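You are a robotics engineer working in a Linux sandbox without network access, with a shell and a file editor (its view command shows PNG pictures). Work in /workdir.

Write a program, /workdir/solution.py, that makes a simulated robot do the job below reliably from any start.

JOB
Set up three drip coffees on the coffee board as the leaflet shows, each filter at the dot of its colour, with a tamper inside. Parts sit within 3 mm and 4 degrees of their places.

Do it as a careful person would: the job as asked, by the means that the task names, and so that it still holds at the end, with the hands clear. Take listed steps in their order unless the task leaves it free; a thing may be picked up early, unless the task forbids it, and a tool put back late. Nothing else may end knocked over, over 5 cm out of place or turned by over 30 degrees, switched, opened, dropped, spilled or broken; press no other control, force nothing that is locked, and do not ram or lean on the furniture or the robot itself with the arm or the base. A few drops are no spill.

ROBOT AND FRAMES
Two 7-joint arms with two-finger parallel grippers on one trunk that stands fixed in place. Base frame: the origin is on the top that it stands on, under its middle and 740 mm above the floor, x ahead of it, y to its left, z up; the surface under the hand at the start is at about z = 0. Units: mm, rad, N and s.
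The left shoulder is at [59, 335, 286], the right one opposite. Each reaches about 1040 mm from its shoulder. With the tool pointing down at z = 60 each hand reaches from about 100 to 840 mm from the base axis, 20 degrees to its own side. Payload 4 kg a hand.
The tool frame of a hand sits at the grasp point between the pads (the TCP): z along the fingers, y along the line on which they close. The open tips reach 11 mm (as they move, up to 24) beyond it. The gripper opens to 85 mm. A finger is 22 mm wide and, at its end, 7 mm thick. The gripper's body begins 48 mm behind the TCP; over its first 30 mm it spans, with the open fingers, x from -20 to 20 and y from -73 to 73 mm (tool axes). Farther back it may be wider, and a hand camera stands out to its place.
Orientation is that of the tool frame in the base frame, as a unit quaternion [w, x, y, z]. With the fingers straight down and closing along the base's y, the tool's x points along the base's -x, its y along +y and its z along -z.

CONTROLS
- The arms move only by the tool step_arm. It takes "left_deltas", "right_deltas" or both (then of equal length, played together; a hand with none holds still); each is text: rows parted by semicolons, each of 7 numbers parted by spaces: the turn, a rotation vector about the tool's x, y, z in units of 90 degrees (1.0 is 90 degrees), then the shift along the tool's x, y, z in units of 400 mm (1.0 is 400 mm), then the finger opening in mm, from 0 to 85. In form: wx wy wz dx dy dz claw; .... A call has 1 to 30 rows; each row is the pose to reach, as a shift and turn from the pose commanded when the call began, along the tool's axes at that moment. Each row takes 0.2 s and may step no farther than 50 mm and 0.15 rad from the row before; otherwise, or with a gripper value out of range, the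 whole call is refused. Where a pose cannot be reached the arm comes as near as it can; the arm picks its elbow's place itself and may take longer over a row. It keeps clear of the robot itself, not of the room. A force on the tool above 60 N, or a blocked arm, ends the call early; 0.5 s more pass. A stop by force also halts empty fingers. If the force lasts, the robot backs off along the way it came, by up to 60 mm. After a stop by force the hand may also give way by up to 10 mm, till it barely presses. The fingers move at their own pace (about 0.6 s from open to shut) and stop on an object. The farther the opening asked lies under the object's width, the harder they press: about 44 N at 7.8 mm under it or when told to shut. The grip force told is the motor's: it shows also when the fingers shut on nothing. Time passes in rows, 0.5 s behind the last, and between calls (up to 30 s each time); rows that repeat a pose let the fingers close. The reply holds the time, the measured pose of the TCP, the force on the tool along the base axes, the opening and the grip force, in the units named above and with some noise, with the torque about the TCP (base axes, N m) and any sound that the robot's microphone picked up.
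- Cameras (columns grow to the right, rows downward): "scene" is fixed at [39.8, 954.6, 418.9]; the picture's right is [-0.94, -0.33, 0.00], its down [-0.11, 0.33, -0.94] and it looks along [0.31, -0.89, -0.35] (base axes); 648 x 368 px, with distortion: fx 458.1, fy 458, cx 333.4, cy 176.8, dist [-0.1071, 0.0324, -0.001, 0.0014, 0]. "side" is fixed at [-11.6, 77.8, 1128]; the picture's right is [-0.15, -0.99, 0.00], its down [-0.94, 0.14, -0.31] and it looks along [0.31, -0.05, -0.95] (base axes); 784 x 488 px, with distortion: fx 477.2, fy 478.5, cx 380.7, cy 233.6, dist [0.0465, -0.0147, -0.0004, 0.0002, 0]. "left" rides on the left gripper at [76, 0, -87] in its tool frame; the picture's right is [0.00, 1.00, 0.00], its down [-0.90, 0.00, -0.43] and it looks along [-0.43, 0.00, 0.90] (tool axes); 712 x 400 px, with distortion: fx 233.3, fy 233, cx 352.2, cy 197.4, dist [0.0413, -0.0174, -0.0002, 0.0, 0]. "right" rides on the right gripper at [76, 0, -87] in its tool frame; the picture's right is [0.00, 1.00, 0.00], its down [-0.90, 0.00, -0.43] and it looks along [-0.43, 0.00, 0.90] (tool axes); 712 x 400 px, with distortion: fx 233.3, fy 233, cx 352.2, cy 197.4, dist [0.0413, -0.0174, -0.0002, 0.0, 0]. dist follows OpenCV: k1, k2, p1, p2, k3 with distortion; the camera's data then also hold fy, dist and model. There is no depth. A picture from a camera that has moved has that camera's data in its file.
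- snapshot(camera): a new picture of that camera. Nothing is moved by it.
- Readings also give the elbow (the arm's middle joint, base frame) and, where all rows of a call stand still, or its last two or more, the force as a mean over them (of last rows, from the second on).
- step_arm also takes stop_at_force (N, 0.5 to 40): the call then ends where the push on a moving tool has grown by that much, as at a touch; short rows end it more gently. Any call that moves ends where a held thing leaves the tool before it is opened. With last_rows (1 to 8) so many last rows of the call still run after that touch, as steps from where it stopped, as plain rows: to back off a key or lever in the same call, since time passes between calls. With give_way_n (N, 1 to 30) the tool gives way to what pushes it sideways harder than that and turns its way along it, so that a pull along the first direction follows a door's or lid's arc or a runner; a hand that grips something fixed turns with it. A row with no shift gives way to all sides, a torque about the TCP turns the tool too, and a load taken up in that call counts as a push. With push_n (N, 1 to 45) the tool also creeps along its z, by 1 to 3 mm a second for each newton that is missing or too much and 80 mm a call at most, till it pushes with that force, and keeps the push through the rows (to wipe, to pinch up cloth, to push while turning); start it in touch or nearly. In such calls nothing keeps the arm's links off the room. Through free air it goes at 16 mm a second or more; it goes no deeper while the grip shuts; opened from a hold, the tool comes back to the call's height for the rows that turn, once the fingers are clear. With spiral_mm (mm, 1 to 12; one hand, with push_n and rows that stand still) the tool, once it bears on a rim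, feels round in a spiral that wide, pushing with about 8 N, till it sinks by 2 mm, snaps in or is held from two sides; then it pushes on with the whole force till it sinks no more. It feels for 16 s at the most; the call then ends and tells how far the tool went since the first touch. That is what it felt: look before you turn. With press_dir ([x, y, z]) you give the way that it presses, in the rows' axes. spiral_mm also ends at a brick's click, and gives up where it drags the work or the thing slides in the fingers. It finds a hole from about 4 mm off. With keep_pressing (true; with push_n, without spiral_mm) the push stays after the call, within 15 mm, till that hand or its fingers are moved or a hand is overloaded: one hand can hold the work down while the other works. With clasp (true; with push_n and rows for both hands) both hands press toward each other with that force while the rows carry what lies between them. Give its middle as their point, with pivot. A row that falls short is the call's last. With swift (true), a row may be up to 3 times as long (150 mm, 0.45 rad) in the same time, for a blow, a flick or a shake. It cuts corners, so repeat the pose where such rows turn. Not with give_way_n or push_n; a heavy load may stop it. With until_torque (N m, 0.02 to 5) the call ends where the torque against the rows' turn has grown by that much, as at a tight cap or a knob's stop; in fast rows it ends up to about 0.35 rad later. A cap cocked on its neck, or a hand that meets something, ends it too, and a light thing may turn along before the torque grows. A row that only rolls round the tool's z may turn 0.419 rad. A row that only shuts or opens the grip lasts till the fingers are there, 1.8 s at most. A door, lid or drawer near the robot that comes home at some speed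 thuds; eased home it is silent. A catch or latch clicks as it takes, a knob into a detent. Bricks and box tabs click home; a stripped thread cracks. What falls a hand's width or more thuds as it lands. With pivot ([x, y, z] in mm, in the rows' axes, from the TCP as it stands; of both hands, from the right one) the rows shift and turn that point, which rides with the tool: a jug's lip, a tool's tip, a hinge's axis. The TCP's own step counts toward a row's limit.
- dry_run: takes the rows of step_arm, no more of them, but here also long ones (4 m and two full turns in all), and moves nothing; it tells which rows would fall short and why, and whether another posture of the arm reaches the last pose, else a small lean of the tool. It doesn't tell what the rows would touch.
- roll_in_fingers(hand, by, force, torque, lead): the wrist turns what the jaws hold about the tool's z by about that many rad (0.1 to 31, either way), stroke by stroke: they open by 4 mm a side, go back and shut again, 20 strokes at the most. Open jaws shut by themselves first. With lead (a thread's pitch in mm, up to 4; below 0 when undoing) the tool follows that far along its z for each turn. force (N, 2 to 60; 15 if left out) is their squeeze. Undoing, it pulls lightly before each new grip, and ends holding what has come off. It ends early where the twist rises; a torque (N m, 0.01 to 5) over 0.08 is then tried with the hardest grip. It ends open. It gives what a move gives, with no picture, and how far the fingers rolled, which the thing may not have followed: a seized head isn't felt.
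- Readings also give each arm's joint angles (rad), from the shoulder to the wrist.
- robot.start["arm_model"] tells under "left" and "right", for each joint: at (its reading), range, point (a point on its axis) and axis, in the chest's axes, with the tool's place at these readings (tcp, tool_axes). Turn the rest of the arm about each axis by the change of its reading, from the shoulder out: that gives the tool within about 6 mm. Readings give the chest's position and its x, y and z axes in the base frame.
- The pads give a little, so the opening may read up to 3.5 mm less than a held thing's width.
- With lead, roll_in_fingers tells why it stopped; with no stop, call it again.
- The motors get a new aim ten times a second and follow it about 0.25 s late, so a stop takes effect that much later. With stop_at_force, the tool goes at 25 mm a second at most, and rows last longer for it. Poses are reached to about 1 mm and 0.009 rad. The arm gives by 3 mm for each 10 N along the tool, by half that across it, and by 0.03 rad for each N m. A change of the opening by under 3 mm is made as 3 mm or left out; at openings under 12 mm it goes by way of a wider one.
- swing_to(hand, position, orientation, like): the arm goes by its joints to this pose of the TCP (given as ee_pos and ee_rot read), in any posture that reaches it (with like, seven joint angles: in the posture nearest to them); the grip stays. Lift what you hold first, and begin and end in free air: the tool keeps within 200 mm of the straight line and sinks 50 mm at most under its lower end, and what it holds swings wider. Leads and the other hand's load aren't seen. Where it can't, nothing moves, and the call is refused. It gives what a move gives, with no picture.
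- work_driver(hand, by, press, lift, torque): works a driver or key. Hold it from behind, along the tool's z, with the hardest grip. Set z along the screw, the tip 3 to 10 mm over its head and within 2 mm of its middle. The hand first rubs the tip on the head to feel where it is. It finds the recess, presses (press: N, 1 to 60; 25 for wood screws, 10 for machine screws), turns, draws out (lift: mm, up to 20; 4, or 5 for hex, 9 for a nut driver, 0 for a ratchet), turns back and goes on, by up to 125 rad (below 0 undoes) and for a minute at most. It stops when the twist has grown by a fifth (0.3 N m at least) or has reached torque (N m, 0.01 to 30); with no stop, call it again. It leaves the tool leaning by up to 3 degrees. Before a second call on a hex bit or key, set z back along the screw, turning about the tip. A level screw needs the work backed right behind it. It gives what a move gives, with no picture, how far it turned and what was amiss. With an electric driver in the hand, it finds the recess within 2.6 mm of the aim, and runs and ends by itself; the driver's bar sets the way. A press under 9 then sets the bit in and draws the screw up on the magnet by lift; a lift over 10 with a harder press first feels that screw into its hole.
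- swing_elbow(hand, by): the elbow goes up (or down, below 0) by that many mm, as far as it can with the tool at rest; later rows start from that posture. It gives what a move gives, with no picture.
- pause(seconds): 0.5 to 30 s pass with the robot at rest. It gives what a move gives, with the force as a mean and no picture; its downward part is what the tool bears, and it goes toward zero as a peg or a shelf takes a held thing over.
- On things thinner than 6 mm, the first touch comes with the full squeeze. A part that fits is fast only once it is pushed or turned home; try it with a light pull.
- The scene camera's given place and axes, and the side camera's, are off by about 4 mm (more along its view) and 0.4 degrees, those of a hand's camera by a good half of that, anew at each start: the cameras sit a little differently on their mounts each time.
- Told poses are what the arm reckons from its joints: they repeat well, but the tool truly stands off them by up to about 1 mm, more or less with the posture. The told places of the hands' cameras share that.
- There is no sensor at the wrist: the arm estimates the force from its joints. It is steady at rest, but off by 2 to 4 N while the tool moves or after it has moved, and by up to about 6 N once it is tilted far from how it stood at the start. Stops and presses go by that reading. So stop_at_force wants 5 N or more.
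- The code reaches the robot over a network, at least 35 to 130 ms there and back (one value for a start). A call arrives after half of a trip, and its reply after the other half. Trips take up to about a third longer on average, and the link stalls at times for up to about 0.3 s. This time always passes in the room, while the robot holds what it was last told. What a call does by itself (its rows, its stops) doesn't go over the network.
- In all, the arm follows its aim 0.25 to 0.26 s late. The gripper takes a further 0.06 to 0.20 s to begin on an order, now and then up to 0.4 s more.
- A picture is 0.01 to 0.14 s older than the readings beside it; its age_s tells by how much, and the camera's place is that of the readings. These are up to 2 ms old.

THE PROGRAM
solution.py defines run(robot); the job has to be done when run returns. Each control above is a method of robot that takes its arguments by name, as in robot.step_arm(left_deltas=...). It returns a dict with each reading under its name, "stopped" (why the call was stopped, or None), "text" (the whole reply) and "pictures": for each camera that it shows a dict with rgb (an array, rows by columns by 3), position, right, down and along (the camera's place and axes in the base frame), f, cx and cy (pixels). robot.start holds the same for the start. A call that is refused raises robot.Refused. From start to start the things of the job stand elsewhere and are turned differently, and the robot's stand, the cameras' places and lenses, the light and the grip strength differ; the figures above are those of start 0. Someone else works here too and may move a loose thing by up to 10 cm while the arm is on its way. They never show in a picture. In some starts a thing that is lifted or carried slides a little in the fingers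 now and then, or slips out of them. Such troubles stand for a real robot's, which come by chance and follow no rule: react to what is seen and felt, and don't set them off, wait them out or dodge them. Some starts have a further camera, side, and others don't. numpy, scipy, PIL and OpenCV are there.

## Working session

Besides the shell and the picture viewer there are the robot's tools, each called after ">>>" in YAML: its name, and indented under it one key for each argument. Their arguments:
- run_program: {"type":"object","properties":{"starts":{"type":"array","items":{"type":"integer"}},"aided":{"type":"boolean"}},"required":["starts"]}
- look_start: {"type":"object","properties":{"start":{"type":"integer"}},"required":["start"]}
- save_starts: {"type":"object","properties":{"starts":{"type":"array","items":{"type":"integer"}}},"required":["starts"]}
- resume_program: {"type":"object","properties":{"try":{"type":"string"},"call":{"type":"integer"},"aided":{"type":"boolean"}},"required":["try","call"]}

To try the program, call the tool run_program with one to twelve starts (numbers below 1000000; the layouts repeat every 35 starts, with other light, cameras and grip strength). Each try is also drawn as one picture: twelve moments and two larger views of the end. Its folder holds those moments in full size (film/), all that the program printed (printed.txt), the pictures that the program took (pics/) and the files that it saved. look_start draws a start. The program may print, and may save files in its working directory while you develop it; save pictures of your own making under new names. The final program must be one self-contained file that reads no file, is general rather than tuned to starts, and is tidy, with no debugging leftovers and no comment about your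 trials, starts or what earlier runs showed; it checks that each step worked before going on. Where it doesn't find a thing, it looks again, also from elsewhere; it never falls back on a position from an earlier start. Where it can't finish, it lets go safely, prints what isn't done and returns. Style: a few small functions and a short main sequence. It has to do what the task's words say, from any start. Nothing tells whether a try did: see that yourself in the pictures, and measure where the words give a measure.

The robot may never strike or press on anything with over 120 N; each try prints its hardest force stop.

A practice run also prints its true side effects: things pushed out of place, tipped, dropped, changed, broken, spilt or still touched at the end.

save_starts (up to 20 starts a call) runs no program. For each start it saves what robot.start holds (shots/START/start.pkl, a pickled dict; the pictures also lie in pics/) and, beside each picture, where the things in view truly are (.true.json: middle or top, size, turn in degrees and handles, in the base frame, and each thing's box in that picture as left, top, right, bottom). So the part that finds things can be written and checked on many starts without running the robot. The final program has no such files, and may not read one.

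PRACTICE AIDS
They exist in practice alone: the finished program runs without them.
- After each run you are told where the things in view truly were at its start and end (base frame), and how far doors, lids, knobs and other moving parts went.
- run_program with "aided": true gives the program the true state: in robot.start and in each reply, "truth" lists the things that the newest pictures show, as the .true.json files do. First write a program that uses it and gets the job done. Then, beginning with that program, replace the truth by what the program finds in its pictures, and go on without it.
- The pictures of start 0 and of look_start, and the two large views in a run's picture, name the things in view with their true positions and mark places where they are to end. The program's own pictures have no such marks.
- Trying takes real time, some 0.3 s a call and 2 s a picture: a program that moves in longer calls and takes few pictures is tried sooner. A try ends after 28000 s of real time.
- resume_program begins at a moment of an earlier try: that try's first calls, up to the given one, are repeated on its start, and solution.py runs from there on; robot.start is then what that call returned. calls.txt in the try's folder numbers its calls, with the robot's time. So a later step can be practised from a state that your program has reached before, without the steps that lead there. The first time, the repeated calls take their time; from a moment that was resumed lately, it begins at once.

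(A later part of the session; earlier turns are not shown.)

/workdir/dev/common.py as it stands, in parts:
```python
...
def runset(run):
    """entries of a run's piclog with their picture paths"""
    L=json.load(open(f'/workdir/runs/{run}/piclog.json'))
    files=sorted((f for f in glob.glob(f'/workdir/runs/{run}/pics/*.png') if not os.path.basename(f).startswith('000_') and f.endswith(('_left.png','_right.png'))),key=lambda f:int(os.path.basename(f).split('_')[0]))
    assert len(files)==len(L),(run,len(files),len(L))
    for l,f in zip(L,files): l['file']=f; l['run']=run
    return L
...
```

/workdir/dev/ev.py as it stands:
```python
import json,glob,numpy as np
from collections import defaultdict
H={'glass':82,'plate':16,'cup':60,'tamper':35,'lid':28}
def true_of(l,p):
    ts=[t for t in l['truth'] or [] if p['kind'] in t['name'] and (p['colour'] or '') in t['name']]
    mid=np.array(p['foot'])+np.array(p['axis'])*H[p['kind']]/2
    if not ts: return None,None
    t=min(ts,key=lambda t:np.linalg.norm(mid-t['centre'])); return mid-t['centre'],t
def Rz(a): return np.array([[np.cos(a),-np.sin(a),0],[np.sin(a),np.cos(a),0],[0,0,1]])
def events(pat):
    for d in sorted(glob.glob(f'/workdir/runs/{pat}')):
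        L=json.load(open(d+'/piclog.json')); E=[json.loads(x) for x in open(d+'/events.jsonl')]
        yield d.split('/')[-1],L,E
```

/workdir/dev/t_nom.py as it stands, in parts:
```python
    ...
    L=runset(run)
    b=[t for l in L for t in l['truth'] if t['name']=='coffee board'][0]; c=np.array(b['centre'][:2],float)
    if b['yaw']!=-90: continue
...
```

```bash
cd /workdir/dev; export OMP_NUM_THREADS=1 OPENBLAS_NUM_THREADS=1; cat > t_move.py <<'E'
from ev import *
import sys
kind=sys.argv[2]; host={'tamper':'cup','lid':'cup','cup':'plate','plate':'glass'}[kind]
for run,L,E in events(sys.argv[1]):
    b=[t for l in L for t in l['truth'] if t['name']=='coffee board'][0]; c=np.array(b['centre'][:2],float)
    out=[]
    for i,e in enumerate(E):
        if e[0]=='vs' and e[2]=='below': hb=np.array(e[3]['foot'][:2]); tb=true_of(L[e[1]],e[3])[1]; nomb=np.array(e[5][:2])
        if e[0]=='seated' and e[2]['kind']==kind and e[3][2]>5:
            a=e[4]; nx=next(x for x in E[i:] if x[0]=='vs' and x[2]=='check'); R=Rz(a['yaw'])[:2,:2]
            off=np.array(nx[3]['foot'][:2])-nx[5][:2]
            ta=[t for t in L[nx[1]]['truth'] if host in t['name'] and np.linalg.norm(t['centre'][:2]-hb)<10][0]
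            out.append(f"{a['hand'][0]} t{a['tilt']:+.1f} j3{a['q'][2]:+.1f} off{(off@R).round(1)} host{(np.subtract(ta['centre'],tb['centre'])[:2]@R).round().astype(int)}")
    print(run[4:],' | '.join(out))
E
python3 t_move.py '018*' tamper; python3 t_move.py '018*' lid | cut -c1-200
```

```text
start11 r t-0.0 j3-0.8 off[0.3 0.3] host[0 0] | r t-0.0 j3-0.9 off[ 0.4 -2.7] host[ 1 -2]
start12 l t+0.2 j3-0.7 off[0.5 2.7] host[0 3] | r t-0.0 j3-0.8 off[-0.2  0.3] host[0 0]
start16 l t-0.0 j3+0.2 off[0.6 0.4] host[0 0] | r t+0.0 j3-0.7 off[-0.3 -0.4] host[0 0]
start18 r t-0.0 j3-0.7 off[ 0.3 -0.6] host[0 0]
start19 l t-0.0 j3-0.9 off[0.5 0.1] host[0 0] | l t-0.0 j3-0.9 off[-0.2 -0. ] host[0 0]
start20 l t-0.2 j3-0.3 off[ 0.4 -0.6] host[1 0]
start21 l t-0.0 j3-0.4 off[-1.  -0.1] host[-1 -1] | l t-0.2 j3-0.4 off[ 0.8 -0.1] host[-1  0] | r t-0.0 j3-0.7 off[0.7 0.1] host[0 0]
start22 l t+0.0 j3-0.2 off[-0.1  0.7] host[1 0] | l t-0.0 j3-0.2 off[0.2 0.9] host[0 0]
start23 r t-0.0 j3-0.3 off[ 0.5 -0.2] host[0 0] | r t+0.0 j3-0.3 off[ 0.6 -0.4] host[ 0 -1] | r t-0.0 j3-0.4 off[-1.  -2.5] host[ 0 -2]
start7 r t+0.2 j3-0.7 off[0.3 1.2] host[0 1] | r t-0.0 j3-0.7 off[ 0.4 -0. ] host[0 0] | r t-0.0 j3-0.8 off[-1.2 -1. ] host[0 0]
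start11 r t+0.0 j3-0.8 off[-0.  -0.1] host[0 0] | r t-0.0 j3-0.9 off[ 0.5 -0.2] host[-1  0]
start12 r t+0.0 j3-0.8 off[2.1 1.5] host[0 0] | r t+0.0 j3-0.8 off[1.8 1.9] host[0 0] | r t+0.0 j3-0.8 off[1.6 2.8] host[0 0] | r t+0.0 j3-0.8 off[1.1 2.9] host[0 0] | r t+0.0 j3-0.8 off[1.8 2.8] host
start16 r t+0.2 j3-0.6 off[0.7 0.2] host[0 0] | r t+0.0 j3-0.7 off[-0.   0.4] host[0 0]
start18 r t+0.2 j3-0.6 off[ 0.2 -0.2] host[0 1]
start19 l t-0.2 j3-0.9 off[-0.5  0.8] host[0 0] | l t+0.0 j3-0.9 off[-0.8 -0.1] host[0 0]
start20 l t-0.2 j3-0.3 off[ 0.2 -1.1] host[0 0]
start21 r t+0.0 j3-0.7 off[-0.9 -0.9] host[0 0] | r t+0.0 j3-0.7 off[-0.5 -0.2] host[0 0] | r t+0.2 j3-0.7 off[0.3 0. ] host[0 0]
start22 l t-0.2 j3-0.0 off[-0.  -0.2] host[0 0] | l t-0.2 j3-0.0 off[-0.2  0.4] host[0 0]
start23 r t+0.2 j3-0.4 off[-0.1 -0.1] host[0 1] | r t+0.0 j3-0.4 off[0.  0.5] host[0 0] | r t-0.4 j3-0.3 off[-0.7 -2.2] host[0 0] | r t+0.0 j3-0.3 off[-0.4 -0.1] host[0 1]
start7 r t+0.2 j3-0.7 off[ 0.4 -0.1] host[0 0] | r t+0.0 j3-0.8 off[-0.1 -0.8] host[0 0] | r t+0.0 j3-0.7 off[-0.2  0.2] host[0 0]
```

```bash
cd /workdir/dev; python3 - <<'E'
from common import *
L=runset('018_start12')
for i in (105,106,107): print(L[i]['file'],L[i]['tag'],L[i]['t'],L[i]['at'],L[i]['width'])
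E
awk '$2>524 && $2<536' ../runs/018_start12/calls.txt
```

```text
/workdir/runs/018_start12/pics/332_left.png view 523.7 [413.2, -14.8, 222.7] 12.9
/workdir/runs/018_start12/pics/334_left.png hover 525.5 [346.1, 7.1, 219.0] 12.9
/workdir/runs/018_start12/pics/341_left.png check 534.6 [405.8, 8.0, 202.6] 20.1
293 525.5 s step_arm
294 525.7 s snapshot
295 526.9 s step_arm
296 529.2 s step_arm
297 530.0 s step_arm
298 531.6 s step_arm
299 532.6 s step_arm
300 534.6 s step_arm
301 534.8 s snapshot
```

```bash
cd /workdir; cat > solution.py <<'E'
import numpy as np
from scipy.spatial.transform import Rotation as R
def run(robot):
    def tell(tag,r):
        s=robot.snapshot(camera='left')
        print(tag,r['left_ee_pos'],r['left_width'],r['left_force'],[(t['name'][-6:],t['centre'],t['tilt']) for t in s['truth'] if abs(t['centre'][1]-8)<15 and abs(t['centre'][0]-344)<15 and t['centre'][2]>90])
    tell('start',robot.start)
    A=R.from_quat(robot.start['left_ee_rot'],scalar_first=True).as_matrix()
    tell('open',robot.step_arm(left_deltas='0 0 0 0 0 0 20'))
    d=A.T@[0,0,36]/400
    tell('up',robot.step_arm(left_deltas=';'.join([f'0 0 0 {d[0]} {d[1]} {d[2]} 20']*2)))
E
```

```text
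(no output)
```

>>> resume_program:
  try: "018_start12"
  call: 297
  aided: true

```text
start 12: the program ran to its end; ended at 533 s after 5 calls; force stops 0; side effects: none; picture: runs/019_start12/film.png
truly, at the start (base frame, mm): small coffee glass middle [214.0, -160.0, 41.0], turned -5.0 degrees; red drip plate middle [312.0, 192.0, 8.0], turned -102.0 degrees; red filter cup middle [483.0, -202.0, 30.0], turned 80.0 degrees; coffee tamper middle [200.0, -379.0, 18.0], turned 116.0 degrees; red filter lid middle [236.0, -597.0, 14.0], turned -15.0 degrees; small coffee glass middle [105.0, 104.0, 41.0], turned -82.0 degrees; blue drip plate middle [441.0, 234.0, 8.0], turned -84.0 degrees; blue filter cup middle [471.0, -358.0, 30.0], turned 29.0 degrees; coffee tamper middle [256.0, -508.0, 18.0], turned -84.0 degrees; blue filter lid middle [349.0, -351.0, 14.0], turned 163.0 degrees; small coffee glass middle [453.0, 43.0, 41.0], turned -13.0 degrees; gold drip plate middle [154.0, 196.0, 8.0], turned -176.0 degrees; gold filter cup middle [589.0, -394.0, 30.0], turned 118.0 degrees; coffee tamper middle [404.0, -592.0, 18.0], turned -38.0 degrees; gold filter lid middle [113.0, -207.0, 14.0], turned -169.0 degrees; leaflet middle [631.0, -27.0, 133.0], turned -89.0 degrees
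truly, at the end (base frame, mm): small coffee glass middle [344.0, 9.0, 57.0], turned -3.0 degrees; red drip plate middle [346.0, 10.0, 100.0], turned -123.0 degrees; red filter cup middle [346.0, 10.0, 126.0], turned 83.0 degrees; coffee tamper middle [346.0, 11.0, 136.0], turned 57.0 degrees; red filter lid middle [236.0, -597.0, 14.0], turned -15.0 degrees; small coffee glass middle [345.0, -100.0, 57.0], turned 162.0 degrees; blue drip plate middle [345.0, -100.0, 100.0], turned -142.0 degrees; blue filter cup middle [344.0, -99.0, 126.0], turned 92.0 degrees; coffee tamper middle [256.0, -508.0, 18.0], turned -84.0 degrees; blue filter lid middle [349.0, -351.0, 14.0], turned 163.0 degrees; small coffee glass middle [412.0, 122.0, 26.0], turned 22.0 degrees; gold drip plate middle [154.0, 196.0, 8.0], turned -176.0 degrees; gold filter cup middle [589.0, -394.0, 30.0], turned 118.0 degrees; coffee tamper middle [404.0, -592.0, 18.0], turned -38.0 degrees; gold filter lid middle [113.0, -207.0, 14.0], turned -169.0 degrees; coffee board middle [338.0, -100.0, 12.0], turned -90.0 degrees
start [347.6, 8.3, 167.3] 12.9 [0.4, 1.1, -0.5] [(' plate', [345.0, 9.0, 100.0], 0), ('er cup', [345.0, 8.0, 126.0], 0), ('tamper', [345.0, 9.0, 136.0], 1)]
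open [347.6, 8.3, 167.2] 20.1 [-0.2, 0.7, -0.6] [(' plate', [346.0, 10.0, 100.0], 0), ('er cup', [346.0, 10.0, 126.0], 0), ('tamper', [346.0, 11.0, 136.0], 0)]
up [347.3, 8.1, 203.5] 20.1 [-0.8, 0.1, -0.1] [(' plate', [346.0, 10.0, 100.0], 0), ('er cup', [346.0, 10.0, 126.0], 0), ('tamper', [346.0, 11.0, 136.0], 0)]
```

```bash
cd /workdir; cat > solution.py <<'E'
import numpy as np
def run(robot):
    def tell(tag,r):
        s=robot.snapshot(camera='left')
        print(tag,r['t'],r['left_width'],r['left_grip_force'],[(t['name'][-3:],t['centre'][:2],t['tilt']) for t in s['truth'] if abs(t['centre'][1]-8)<15 and abs(t['centre'][0]-344)<15 and t['centre'][2]>90])
    tell('start',robot.start)
    for w in (15,18,21,24,27,30):
        tell(w,robot.step_arm(left_deltas=f'0 0 0 0 0 0 {w}'))
E
```

```text
(no output)
```

>>> resume_program:
  try: "018_start12"
  call: 297
  aided: true

```text
start 12: the program ran to its end; ended at 539 s after 13 calls; force stops 0; side effects: ph cup red is still touched; picture: runs/020_start12/film.png
truly, at the start (base frame, mm): small coffee glass middle [214.0, -160.0, 41.0], turned -5.0 degrees; red drip plate middle [312.0, 192.0, 8.0], turned -102.0 degrees; red filter cup middle [483.0, -202.0, 30.0], turned 80.0 degrees; coffee tamper middle [200.0, -379.0, 18.0], turned 116.0 degrees; red filter lid middle [236.0, -597.0, 14.0], turned -15.0 degrees; small coffee glass middle [105.0, 104.0, 41.0], turned -82.0 degrees; blue drip plate middle [441.0, 234.0, 8.0], turned -84.0 degrees; blue filter cup middle [471.0, -358.0, 30.0], turned 29.0 degrees; coffee tamper middle [256.0, -508.0, 18.0], turned -84.0 degrees; blue filter lid middle [349.0, -351.0, 14.0], turned 163.0 degrees; small coffee glass middle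 [453.0, 43.0, 41.0], turned -13.0 degrees; gold drip plate middle [154.0, 196.0, 8.0], turned -176.0 degrees; gold filter cup middle [589.0, -394.0, 30.0], turned 118.0 degrees; coffee tamper middle [404.0, -592.0, 18.0], turned -38.0 degrees; gold filter lid middle [113.0, -207.0, 14.0], turned -169.0 degrees; leaflet middle [631.0, -27.0, 133.0], turned -89.0 degrees
truly, at the end (base frame, mm): small coffee glass middle [344.0, 9.0, 57.0], turned -3.0 degrees; red drip plate middle [346.0, 9.0, 100.0], turned -122.0 degrees; red filter cup middle [346.0, 9.0, 126.0], turned 84.0 degrees; coffee tamper middle [346.0, 10.0, 135.0], turned 57.0 degrees; red filter lid middle [236.0, -597.0, 14.0], turned -15.0 degrees; small coffee glass middle [345.0, -100.0, 57.0], turned 162.0 degrees; blue drip plate middle [345.0, -100.0, 100.0], turned -142.0 degrees; blue filter cup middle [344.0, -99.0, 126.0], turned 92.0 degrees; coffee tamper middle [256.0, -508.0, 18.0], turned -84.0 degrees; blue filter lid middle [349.0, -351.0, 14.0], turned 163.0 degrees; small coffee glass middle [412.0, 122.0, 26.0], turned 22.0 degrees; gold drip plate middle [154.0, 196.0, 8.0], turned -176.0 degrees; gold filter cup middle [589.0, -394.0, 30.0], turned 118.0 degrees; coffee tamper middle [404.0, -592.0, 18.0], turned -38.0 degrees; gold filter lid middle [113.0, -207.0, 14.0], turned -169.0 degrees; coffee board middle [338.0, -100.0, 12.0], turned -90.0 degrees
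start 530.0 12.9 22.5 [('ate', [345.0, 9.0], 0), ('cup', [345.0, 8.0], 0), ('per', [345.0, 9.0], 1)]
15 531.5 14.8 0.1 [('ate', [346.0, 10.0], 0), ('cup', [346.0, 10.0], 0), ('per', [346.0, 10.0], 0)]
18 532.9 17.9 0.0 [('ate', [346.0, 10.0], 0), ('cup', [346.0, 10.0], 0), ('per', [346.0, 10.0], 0)]
21 534.4 20.9 0.1 [('ate', [346.0, 10.0], 0), ('cup', [346.0, 10.0], 0), ('per', [346.0, 10.0], 0)]
24 535.8 22.8 0.1 [('ate', [345.0, 10.0], 0), ('cup', [346.0, 9.0], 0), ('per', [345.0, 10.0], 0)]
27 537.0 26.2 0.0 [('ate', [345.0, 10.0], 0), ('cup', [346.0, 9.0], 0), ('per', [345.0, 10.0], 0)]
30 538.4 30.4 0.0 [('ate', [346.0, 9.0], 0), ('cup', [346.0, 9.0], 0), ('per', [346.0, 10.0], 0)]
```

```bash
cd /workdir; sed -i 's/(15,18,21,24,27,30)/(7,11,14,20)/' solution.py
```

```text
(no output)
```

>>> resume_program:
  try: "018_start12"
  call: 297
  aided: true

```text
start 12: the program ran to its end; ended at 535 s after 9 calls; force stops 0; side effects: none; picture: runs/021_start12/film.png
truly, at the start (base frame, mm): small coffee glass middle [214.0, -160.0, 41.0], turned -5.0 degrees; red drip plate middle [312.0, 192.0, 8.0], turned -102.0 degrees; red filter cup middle [483.0, -202.0, 30.0], turned 80.0 degrees; coffee tamper middle [200.0, -379.0, 18.0], turned 116.0 degrees; red filter lid middle [236.0, -597.0, 14.0], turned -15.0 degrees; small coffee glass middle [105.0, 104.0, 41.0], turned -82.0 degrees; blue drip plate middle [441.0, 234.0, 8.0], turned -84.0 degrees; blue filter cup middle [471.0, -358.0, 30.0], turned 29.0 degrees; coffee tamper middle [256.0, -508.0, 18.0], turned -84.0 degrees; blue filter lid middle [349.0, -351.0, 14.0], turned 163.0 degrees; small coffee glass middle [453.0, 43.0, 41.0], turned -13.0 degrees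; gold drip plate middle [154.0, 196.0, 8.0], turned -176.0 degrees; gold filter cup middle [589.0, -394.0, 30.0], turned 118.0 degrees; coffee tamper middle [404.0, -592.0, 18.0], turned -38.0 degrees; gold filter lid middle [113.0, -207.0, 14.0], turned -169.0 degrees; leaflet middle [631.0, -27.0, 133.0], turned -89.0 degrees
truly, at the end (base frame, mm): small coffee glass middle [344.0, 9.0, 57.0], turned -3.0 degrees; red drip plate middle [345.0, 9.0, 100.0], turned -122.0 degrees; red filter cup middle [346.0, 10.0, 126.0], turned 84.0 degrees; coffee tamper middle [345.0, 10.0, 136.0], turned 57.0 degrees; red filter lid middle [236.0, -597.0, 14.0], turned -15.0 degrees; small coffee glass middle [345.0, -100.0, 57.0], turned 162.0 degrees; blue drip plate middle [345.0, -100.0, 100.0], turned -142.0 degrees; blue filter cup middle [344.0, -99.0, 126.0], turned 92.0 degrees; coffee tamper middle [256.0, -508.0, 18.0], turned -84.0 degrees; blue filter lid middle [349.0, -351.0, 14.0], turned 163.0 degrees; small coffee glass middle [412.0, 122.0, 26.0], turned 22.0 degrees; gold drip plate middle [154.0, 196.0, 8.0], turned -176.0 degrees; gold filter cup middle [589.0, -394.0, 30.0], turned 118.0 degrees; coffee tamper middle [404.0, -592.0, 18.0], turned -38.0 degrees; gold filter lid middle [113.0, -207.0, 14.0], turned -169.0 degrees; coffee board middle [338.0, -100.0, 12.0], turned -90.0 degrees
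start 530.0 12.9 22.5 [('ate', [345.0, 9.0], 0), ('cup', [345.0, 8.0], 0), ('per', [345.0, 9.0], 1)]
7 531.0 12.9 23.1 [('ate', [345.0, 9.0], 0), ('cup', [345.0, 8.0], 0), ('per', [345.0, 9.0], 1)]
11 532.5 12.9 16.2 [('ate', [346.0, 9.0], 0), ('cup', [345.0, 8.0], 0), ('per', [345.0, 9.0], 1)]
14 534.0 14.1 0.1 [('ate', [345.0, 9.0], 0), ('cup', [346.0, 10.0], 0), ('per', [345.0, 10.0], 0)]
20 535.3 20.1 0.1 [('ate', [345.0, 9.0], 0), ('cup', [346.0, 10.0], 0), ('per', [345.0, 10.0], 0)]
```

```bash
cd /workdir/dev; ls; wc -l src/*; cat build.sh; cat src/05_dev.py src/10_head.py src/20_shot.py
```

```text
build.sh
common.py
crops.py
det.pkl
ev.py
lib.py
meas.pkl
motion0.py
mounts.pkl
odd.sh
old
refit.py
src
t_b.py
t_below.py
t_c.py
t_cal.py
t_chk.py
t_creep.py
t_crop.py
t_det.py
t_det_rep.py
t_diff.py
t_dots.py
t_err.py
t_hold.py
t_leaf.py
t_lid.py
t_lying.py
t_m.py
t_marks.py
t_meas.py
t_miss.py
t_move.py
t_nom.py
t_prof.py
t_prof2.py
t_rim.py
t_rim2.py
t_rim3.py
t_roll.py
t_slide.py
t_trace.py
   69 src/05_dev.py
  161 src/10_head.py
   85 src/20_shot.py
  233 src/30_see.py
  193 src/40_arm.py
  107 src/50_room.py
  109 src/60_plan.py
  346 src/70_job.py
 1303 total
#!/bin/bash
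# build.sh [final]
cd /workdir/dev/src
if [ "$1" = final ]; then cat 10_* 20_* 30_* 40_* 50_* 60_* 70_* | grep -v '# DEV$' > /workdir/solution.py
else cat 05_* 10_* 20_* 30_* 40_* 50_* 60_* 70_* > /workdir/solution.py; fi
python3 -m py_compile /workdir/solution.py && wc -l /workdir/solution.py
import json as _json, time as _time, builtins as _b
_LOG = []; _S = dict(tag='look', info=None, truth=None, t=0, t0=_time.time(), j3=0)
_NAMES = {'glass': 'small coffee glass', 'plate': 'drip plate', 'cup': 'filter cup', 'tamper': 'coffee tamper', 'lid': 'filter lid', 'tin': 'coffee tin'}
def _true(part, truth=None):
    import numpy as np
    ts = [t for t in truth or _S['truth'] or [] if _NAMES[part.kind] in t['name'] and (part.colour or '') in t['name']]
    if not ts: return None, None
    mid = (part.foot + part.top) / 2
    t = min(ts, key=lambda t: np.linalg.norm(np.array(t['centre']) - mid))
    return mid - t['centre'], t['tilt']
def _f(v, n=1):
    import numpy as np
    return 'None' if v is None else '[' + ' '.join(f'{x:.{n}f}' for x in np.atleast_1d(v)) + ']'
def note(what, *a):
    import numpy as np
    if what in ('vs', 'held', 'seated', 'over'):
        def enc(x):
            if isinstance(x, Part): return dict(kind=x.kind, colour=x.colour, foot=x.foot.tolist(), axis=x.axis.tolist(), score=float(x.score))
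            if isinstance(x, Arm): return dict(hand=x.hand, at=x.at.tolist(), axes=x.axes.tolist(), yaw=x.pose.yaw, tilt=x.pose.tilt, q=x.joints.tolist(), aim=x.aim_at.tolist())
            return x.tolist() if isinstance(x, np.ndarray) else x
        open('events.jsonl', 'a').write(_json.dumps([what, len(_LOG) - 1, *map(enc, a)]) + '\n')
    if what in ('move', 'swing'):
        arm, pose, reply, reached = a; _S['t'] = reply['t']
        extra = [l[:120] for l in reply['text'].split('\n') if 'short' in l or 'heard' in l]
        if abs(arm.joints[2]) > 1.3: print(f"  t{reply['t']} DRIFT {arm.hand} {_f(arm.joints, 2)}")
        if 'as much as was asked' in (reply['stopped'] or '') and not extra: pass
        elif reply['stopped'] or extra or not reached:
            print(f"  t{reply['t']} ODD {what} {arm.hand} {_f(pose.at)} yaw {pose.yaw:.2f} tilt {pose.tilt:.2f} err {_f(arm.at - pose.at)} w {arm.width} F {reply[arm.hand + '_force']} q {_f(arm.joints, 2)} {reply['stopped']} {extra}")
    elif what == 'tag':
        _S['tag'] = a[0]; p = a[1]; _S['info'] = dict(kind=p.kind, colour=p.colour, foot=p.foot.tolist(), axis=p.axis.tolist())
    elif what == 'pic':
        arm, reply = a; _S['truth'] = reply.get('truth')
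        _LOG.append(dict(tag=_S['tag'], hand=arm.hand, at=arm.at.tolist(), axes=arm.axes.tolist(), width=arm.width, truth=reply.get('truth'), info=_S['info'], mount=arm.mount.tolist(), t=_S['t']))
        _S['tag'] = 'look'; _S['info'] = None
        _json.dump(_LOG, open('piclog.json', 'w'))
    elif what in ('cand', 'dot'):
        pass
    elif what == 'dots seen':
        if not a[0]: print('  NO DOTS')
    elif what == 'dots':
        n, res, x, cal = a
        if cal or n == 0 or abs(x[:2]).max() > 1.2: print('  dots', n, 'rms', round(float(res[:2 * n].std()), 2) if n else '', _f(x[:2]), _f(np.degrees(x[2]), 2), (_f(x[3:6]), _f(np.degrees(x[6:]), 2)) if cal else '')
    elif what == 'shift':
        old, new = a
        if np.linalg.norm(old.foot - new.foot) > 8: print(f"  t{_S['t']} MOVED {old} {_f(old.foot, 0)} -> {_f(new.foot, 0)} score {new.score:.2f} err {_f(_true(new)[0])}")
    elif what == 'new':
        if _S.get('surveyed'): print(f"  t{_S['t']} NEW {a[0]} {_f(a[0].foot, 0)} {a[0].score:.2f} err {_f(_true(a[0])[0])}")
    elif what == 'surveyed':
        T = a[0]; _S['surveyed'] = True; truth = [t for l in _LOG for t in l['truth'] or []]
        print('board', _f(T.board.middle), round(np.degrees(T.board.yaw), 2), T.board.order, 'leaflet', _f(T.leaflet.front, 0), round(np.degrees(T.leaflet.yaw), 1), 'parts', len(T.loose), 't', _S['t'])
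        print('  ' + '; '.join(f"{p} {_f(p.foot[:2], 0)} {p.score:.2f}" + (f" e{np.linalg.norm(_true(p, truth)[0]):.0f}" if truth and _true(p, truth)[0] is not None else '') for p in T.loose))
    elif what == 'plan':
        part, best, cost = a
        print(f"t{_S['t']} plan {part} {_f(part.foot, 0)}", best and (best[0].hand, _f(best[0].polar(best[1]), 2)), round(float(cost), 2))
    elif what == 'vs':
        tag, part, arm = a[:3]; e, tilt = _true(part); R = turn(UP, arm.pose.yaw)
        print(f"  {tag} {part} score {part.score:.2f} err {_f(None if e is None else e @ R)} tilt {tilt}" + (f" off {_f((part.foot - a[3])[:2])}" if len(a) > 3 else '') + (f" w {arm.width} in tool {_f(arm.axes.T @ (part.foot - arm.at))}" if tag == 'grip' else ''))
    elif what == 'held':
        load, seen, arm = a; R = turn(UP, arm.pose.yaw); e, tilt = _true(seen)
        d = (seen.foot - load.foot) @ R
        print(f"  held {'SLID' if np.linalg.norm(d) > 1.5 else ''} {_f(d)} lean {np.degrees((seen.axis - load.axis) @ R[:, 0]):.1f} score {seen.score:.2f} err {_f(None if e is None else e @ R)} tilt {tilt} tool tilt {arm.pose.tilt:.2f}")
    elif what in ('seated', 'over'):
        print(f"  {what} {a[0]} {_f(a[0].foot - a[1])}")
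    elif what == 'end':
        print('robot time', _S['t'], 'wall', round(_time.time() - _S['t0']), 'cpu', round(_time.process_time())); print(' ' * 2000 + '.')
    else:
        print(' ', what, *a)


"""Sets up three drip coffees on the coffee board, in the order of the leaflet.

Lengths are in mm and angles in rad, in the base frame unless said otherwise.
A part's place is its foot: the middle of its underside.
"""
from dataclasses import dataclass, field, replace
from functools import partial
from itertools import chain, permutations, product

import cv2
import numpy as np
from scipy.optimize import least_squares
from scipy.spatial.distance import cdist
from scipy.spatial.transform import Rotation


@dataclass(frozen=True)
class Kind:
    radius: float
    height: float
    seat: float = 0      # height of its foot in the finished stack
    width: float = 0     # its width where it is gripped
    grip: float = 0      # height of that spot over its foot
    tips: float = 0      # how far down the finger tips may go
    opening: float = 0   # finger opening on the way to it
    plunge: float = 0    # how deep it goes into the part below
    max_tilt: float = 0  # greatest lean of the hand when it is set in


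KINDS = {
    'glass': Kind(29, 82, 16, 57, 76, 56, 80, 8, 0.65),
    'plate': Kind(39, 16, 92, 77.5, 13, 3, 85, 6, 0.65),
    'cup': Kind(28, 60, 96, 56, 50, 36, 78, 4, 0.65),
    'tamper': Kind(24.5, 35, 118, 13, 30, 23, 26, 38, 0.3),
    'lid': Kind(30, 28, 150, 15, 23, 15, 38, 6, 0.65),
    'tin': Kind(43, 100),
}
STEPS = ('glass', 'plate', 'cup', 'tamper', 'lid')
GOES_INTO = {'plate': 'glass', 'cup': 'plate', 'tamper': 'cup', 'lid': 'cup'}
COLOURS = ('red', 'blue', 'gold')
COLOURED = ('plate', 'cup', 'lid')
KNOBBED = ('tamper', 'lid')

BOARD_SIZE = np.array([120.0, 336.0, 24.0])
RECESS_PITCH, RECESS_X, DOT_X, DOT_RADIUS = 108.0, 6.0, -43.0, 9.0
LEAFLET_SIZE, LEAFLET_LEAN = np.array([193.0, 420.0, 305.0]), np.radians(30)

UP = np.array([0.0, 0.0, 1.0])
LEVEL = np.array([1.0, 1.0, 0.0])
DOWN = np.diag([-1.0, 1.0, -1.0])


class Trouble(Exception):
    """A step did not work; the message says why."""


class Missing(Trouble):
    """A part cannot be had, so trying again is of no use."""


class Stuck(Trouble):
    """An arm did not get where it was sent."""


class Dropped(Trouble):
    """A part slipped out of the fingers."""

    def __init__(self, part):
        super().__init__(f'the {part} slipped out of the fingers')
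        self.part = part


@dataclass(eq=False)
class Part:
    kind: str
    colour: str | None
    foot: np.ndarray
    axis: np.ndarray = field(default_factory=UP.copy)
    score: float = 0.0

    def __str__(self):
        return f'{self.colour or ""} {self.kind}'.strip()

    @property
    def top(self):
        return self.foot + KINDS[self.kind].height * self.axis

    def is_like(self, other):
        return (self.kind, self.colour) == (other.kind, other.colour)

    def hull(self):
        rim = circle(KINDS[self.kind].radius + 3)
        return np.vstack([self.foot + rim, self.top + rim])


def turn(axis, angle):
    return Rotation.from_rotvec(np.multiply.outer(angle, axis)).as_matrix()


def axes_along(axis):
    """A frame whose z is the axis."""
    return Rotation.align_vectors([axis], [UP])[0].as_matrix()


def apart(a, b):
    return float(np.hypot(a[0] - b[0], a[1] - b[1]))


def circle(radius, z=0.0, count=48):
    a = np.linspace(0, 2 * np.pi, count, endpoint=False)
    return np.stack([radius * np.cos(a), radius * np.sin(a), np.full(count, float(z))], 1)


def ramp(value, low, high):
    return np.clip((value - low) / (high - low), 0, 1)


@dataclass
class Board:
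    middle: np.ndarray
    yaw: float
    order: tuple

    def point(self, colour, x, z):
        y = (1 - self.order.index(colour)) * RECESS_PITCH
        return self.middle + turn(UP, self.yaw) @ [x, y, z]

    def dot(self, colour):
        return self.point(colour, DOT_X, BOARD_SIZE[2])

    def seat(self, kind, colour, offset=0):
        """The part as it is to sit at the dot of this colour."""
        return Part(kind, colour if kind in COLOURED else None, self.point(colour, RECESS_X, KINDS[kind].seat) + offset)

    def box(self):
        return self.middle + UP * BOARD_SIZE / 2, turn(UP, self.yaw), BOARD_SIZE / 2

    def covers(self, spots):
        return (abs((spots - self.middle) @ turn(UP, self.yaw))[:, :2] < BOARD_SIZE[:2] / 2).all(1)


@dataclass
class Leaflet:
    front: np.ndarray  # the middle of its lower edge
    yaw: float

    @property
    def axes(self):
        return turn(UP, self.yaw) @ turn([0, 1, 0], LEAFLET_LEAN)

    def face(self):
        y, z = np.mgrid[-0.5:0.5:15j, 0:1:15j].reshape(2, -1)
        return self.front + np.c_[0 * y, y, z] * LEAFLET_SIZE @ self.axes.T

    def boxes(self):
        """The leaflet, and the wall that it may stand against."""
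        wall = np.array([self.front[0] + LEAFLET_SIZE[0] + 110, 0, 0])
        return [(self.front + self.axes @ (LEAFLET_SIZE * [0.5, 0, 0.5]), self.axes, LEAFLET_SIZE / 2 + 3),
                (wall, np.eye(3), np.array([100, 2000, 2000]))]


# ---------------------------------------------------------------- pictures

HUES = {'red': (356, 15), 'blue': (220, 28), 'gold': (46, 16), 'wood': (24, 12)}
MARKS = ('dark', 'line', 'milk', 'edge')
BLANK = (np.nan,) * 4


def tints(rgb):
    """How red, blue, gold and wooden each pixel is, from 0 to 1."""
    hue, saturation, value = cv2.split(cv2.cvtColor(np.nan_to_num(rgb), cv2.COLOR_RGB2HSV))
    vivid = ramp(saturation, 0.2, 0.4) * ramp(saturation * value, 0.03, 0.08) + 0 * rgb[..., 0]
    return np.dstack([vivid * ramp(abs((hue - middle + 180) % 360 - 180), span + 2, span - 4)
                      for middle, span in HUES.values()])


def marks(rgb):
    """How far each pixel is dark, on a dark line, milky and on an edge, from 0 to 1."""
    grey = np.nan_to_num(rgb.mean(2), nan=1)
    line = 1 - grey / cv2.morphologyEx(grey + 0.02, cv2.MORPH_CLOSE, np.ones((9, 9)))
    milk = ramp(rgb[..., :2].mean(2) - rgb[..., 2], 0.02, 0.07) * ramp(rgb[..., 2], 0.45, 0.6)
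    edge = cv2.blur(np.hypot(*np.gradient(cv2.GaussianBlur(grey, (0, 0), 0.8))), (3, 3))
    layers = ramp(rgb.max(2), 0.65, 0.45), ramp(line, 0.05, 0.15), milk, ramp(edge, 0.005, 0.012)
    return np.dstack(layers) + 0 * rgb[..., :1]


def gripper_solids(width):
    """The corners of the gripper's pads, links and palm, in the tool frame."""
    tip, pad = tip_reach(width), width / 2
    pads = list(product((-12, 12), (pad - 1, pad + 10), (tip + 1, tip - 42)))
    links = [*product((-20, 20), (pad + 5, pad + 22), [tip - 40]), *product((-20, 20), (5, 76), [-66])]
    palm = [*product((-21, 21), (-30, 30), [-50]), (30, -40, -80), (30, 40, -80)]
    return [np.multiply(solid, [1, side, 1]) for solid in (pads, links) for side in (1, -1)] + [np.array(palm)]


def table_grid(step):
    x, y = np.mgrid[0:760:step, -760:760:step].reshape(2, -1)
    return np.c_[x, y, np.zeros(len(x))]


def sample(image, pixels):
    return cv2.remap(image, np.float32(pixels), None, cv2.INTER_LINEAR, borderValue=BLANK)


class Shot:
    """A hand camera's picture: undistorted, with the table as white and the gripper blanked out."""

    def __init__(self, picture, arm):
        self.told = np.array(picture['position']), np.array([picture[k] for k in ('right', 'down', 'along')]).T
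        self.lens = np.array([[picture['f'], 0, picture['cx']], [0, picture['fy'], picture['cy']], [0, 0, 1]])
        self.remount(arm.mount)
        size = picture['rgb'].shape[1::-1]
        pixels, _ = cv2.initUndistortRectifyMap(self.lens, np.array(picture['dist']), None, self.lens, size, cv2.CV_32FC2)
        rgb = sample(np.float32(picture['rgb']), pixels)
        for solid in gripper_solids(arm.width):
            self.blank(rgb, arm.at + solid @ arm.axes.T)
        table = self.pick(rgb, table_grid(12))
        table = table[np.isfinite(table[:, 0])]
        white = np.median(table[table.min(1) >= np.percentile(table.min(1), 60)], 0)
        self.rgb = cv2.GaussianBlur(rgb / white, (3, 3), 0.6)
        self.tints, self.marks = tints(self.rgb), marks(self.rgb)

    def remount(self, mount):
        """Corrects the told place of the camera by a shift and a turn along its own axes."""
        at, axes = self.told
        self.at = at + axes @ mount[:3]
        self.matrix = self.lens @ (axes @ Rotation.from_rotvec(mount[3:]).as_matrix()).T

    def project(self, points):
        rays = (points - self.at) @ self.matrix.T
        return rays[..., :2] / np.maximum(rays[..., 2:], 1)

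    def on_plane(self, pixels, z):
        rays = np.c_[pixels, np.ones(len(pixels))] @ np.linalg.inv(self.matrix).T
        return self.at + rays * (z - self.at[2]) / np.minimum(rays[:, 2:], -0.1)

    def pick(self, image, points):
        return sample(image, self.project(points)[None])[0]

    def blank(self, image, corners):
        """Blanks out what a convex solid hides."""
        corners = corners[(corners - self.at) @ self.matrix[2] > 10]
        if len(corners):
            cv2.fillConvexPoly(image, cv2.convexHull(np.int32(self.project(corners))), BLANK)
```

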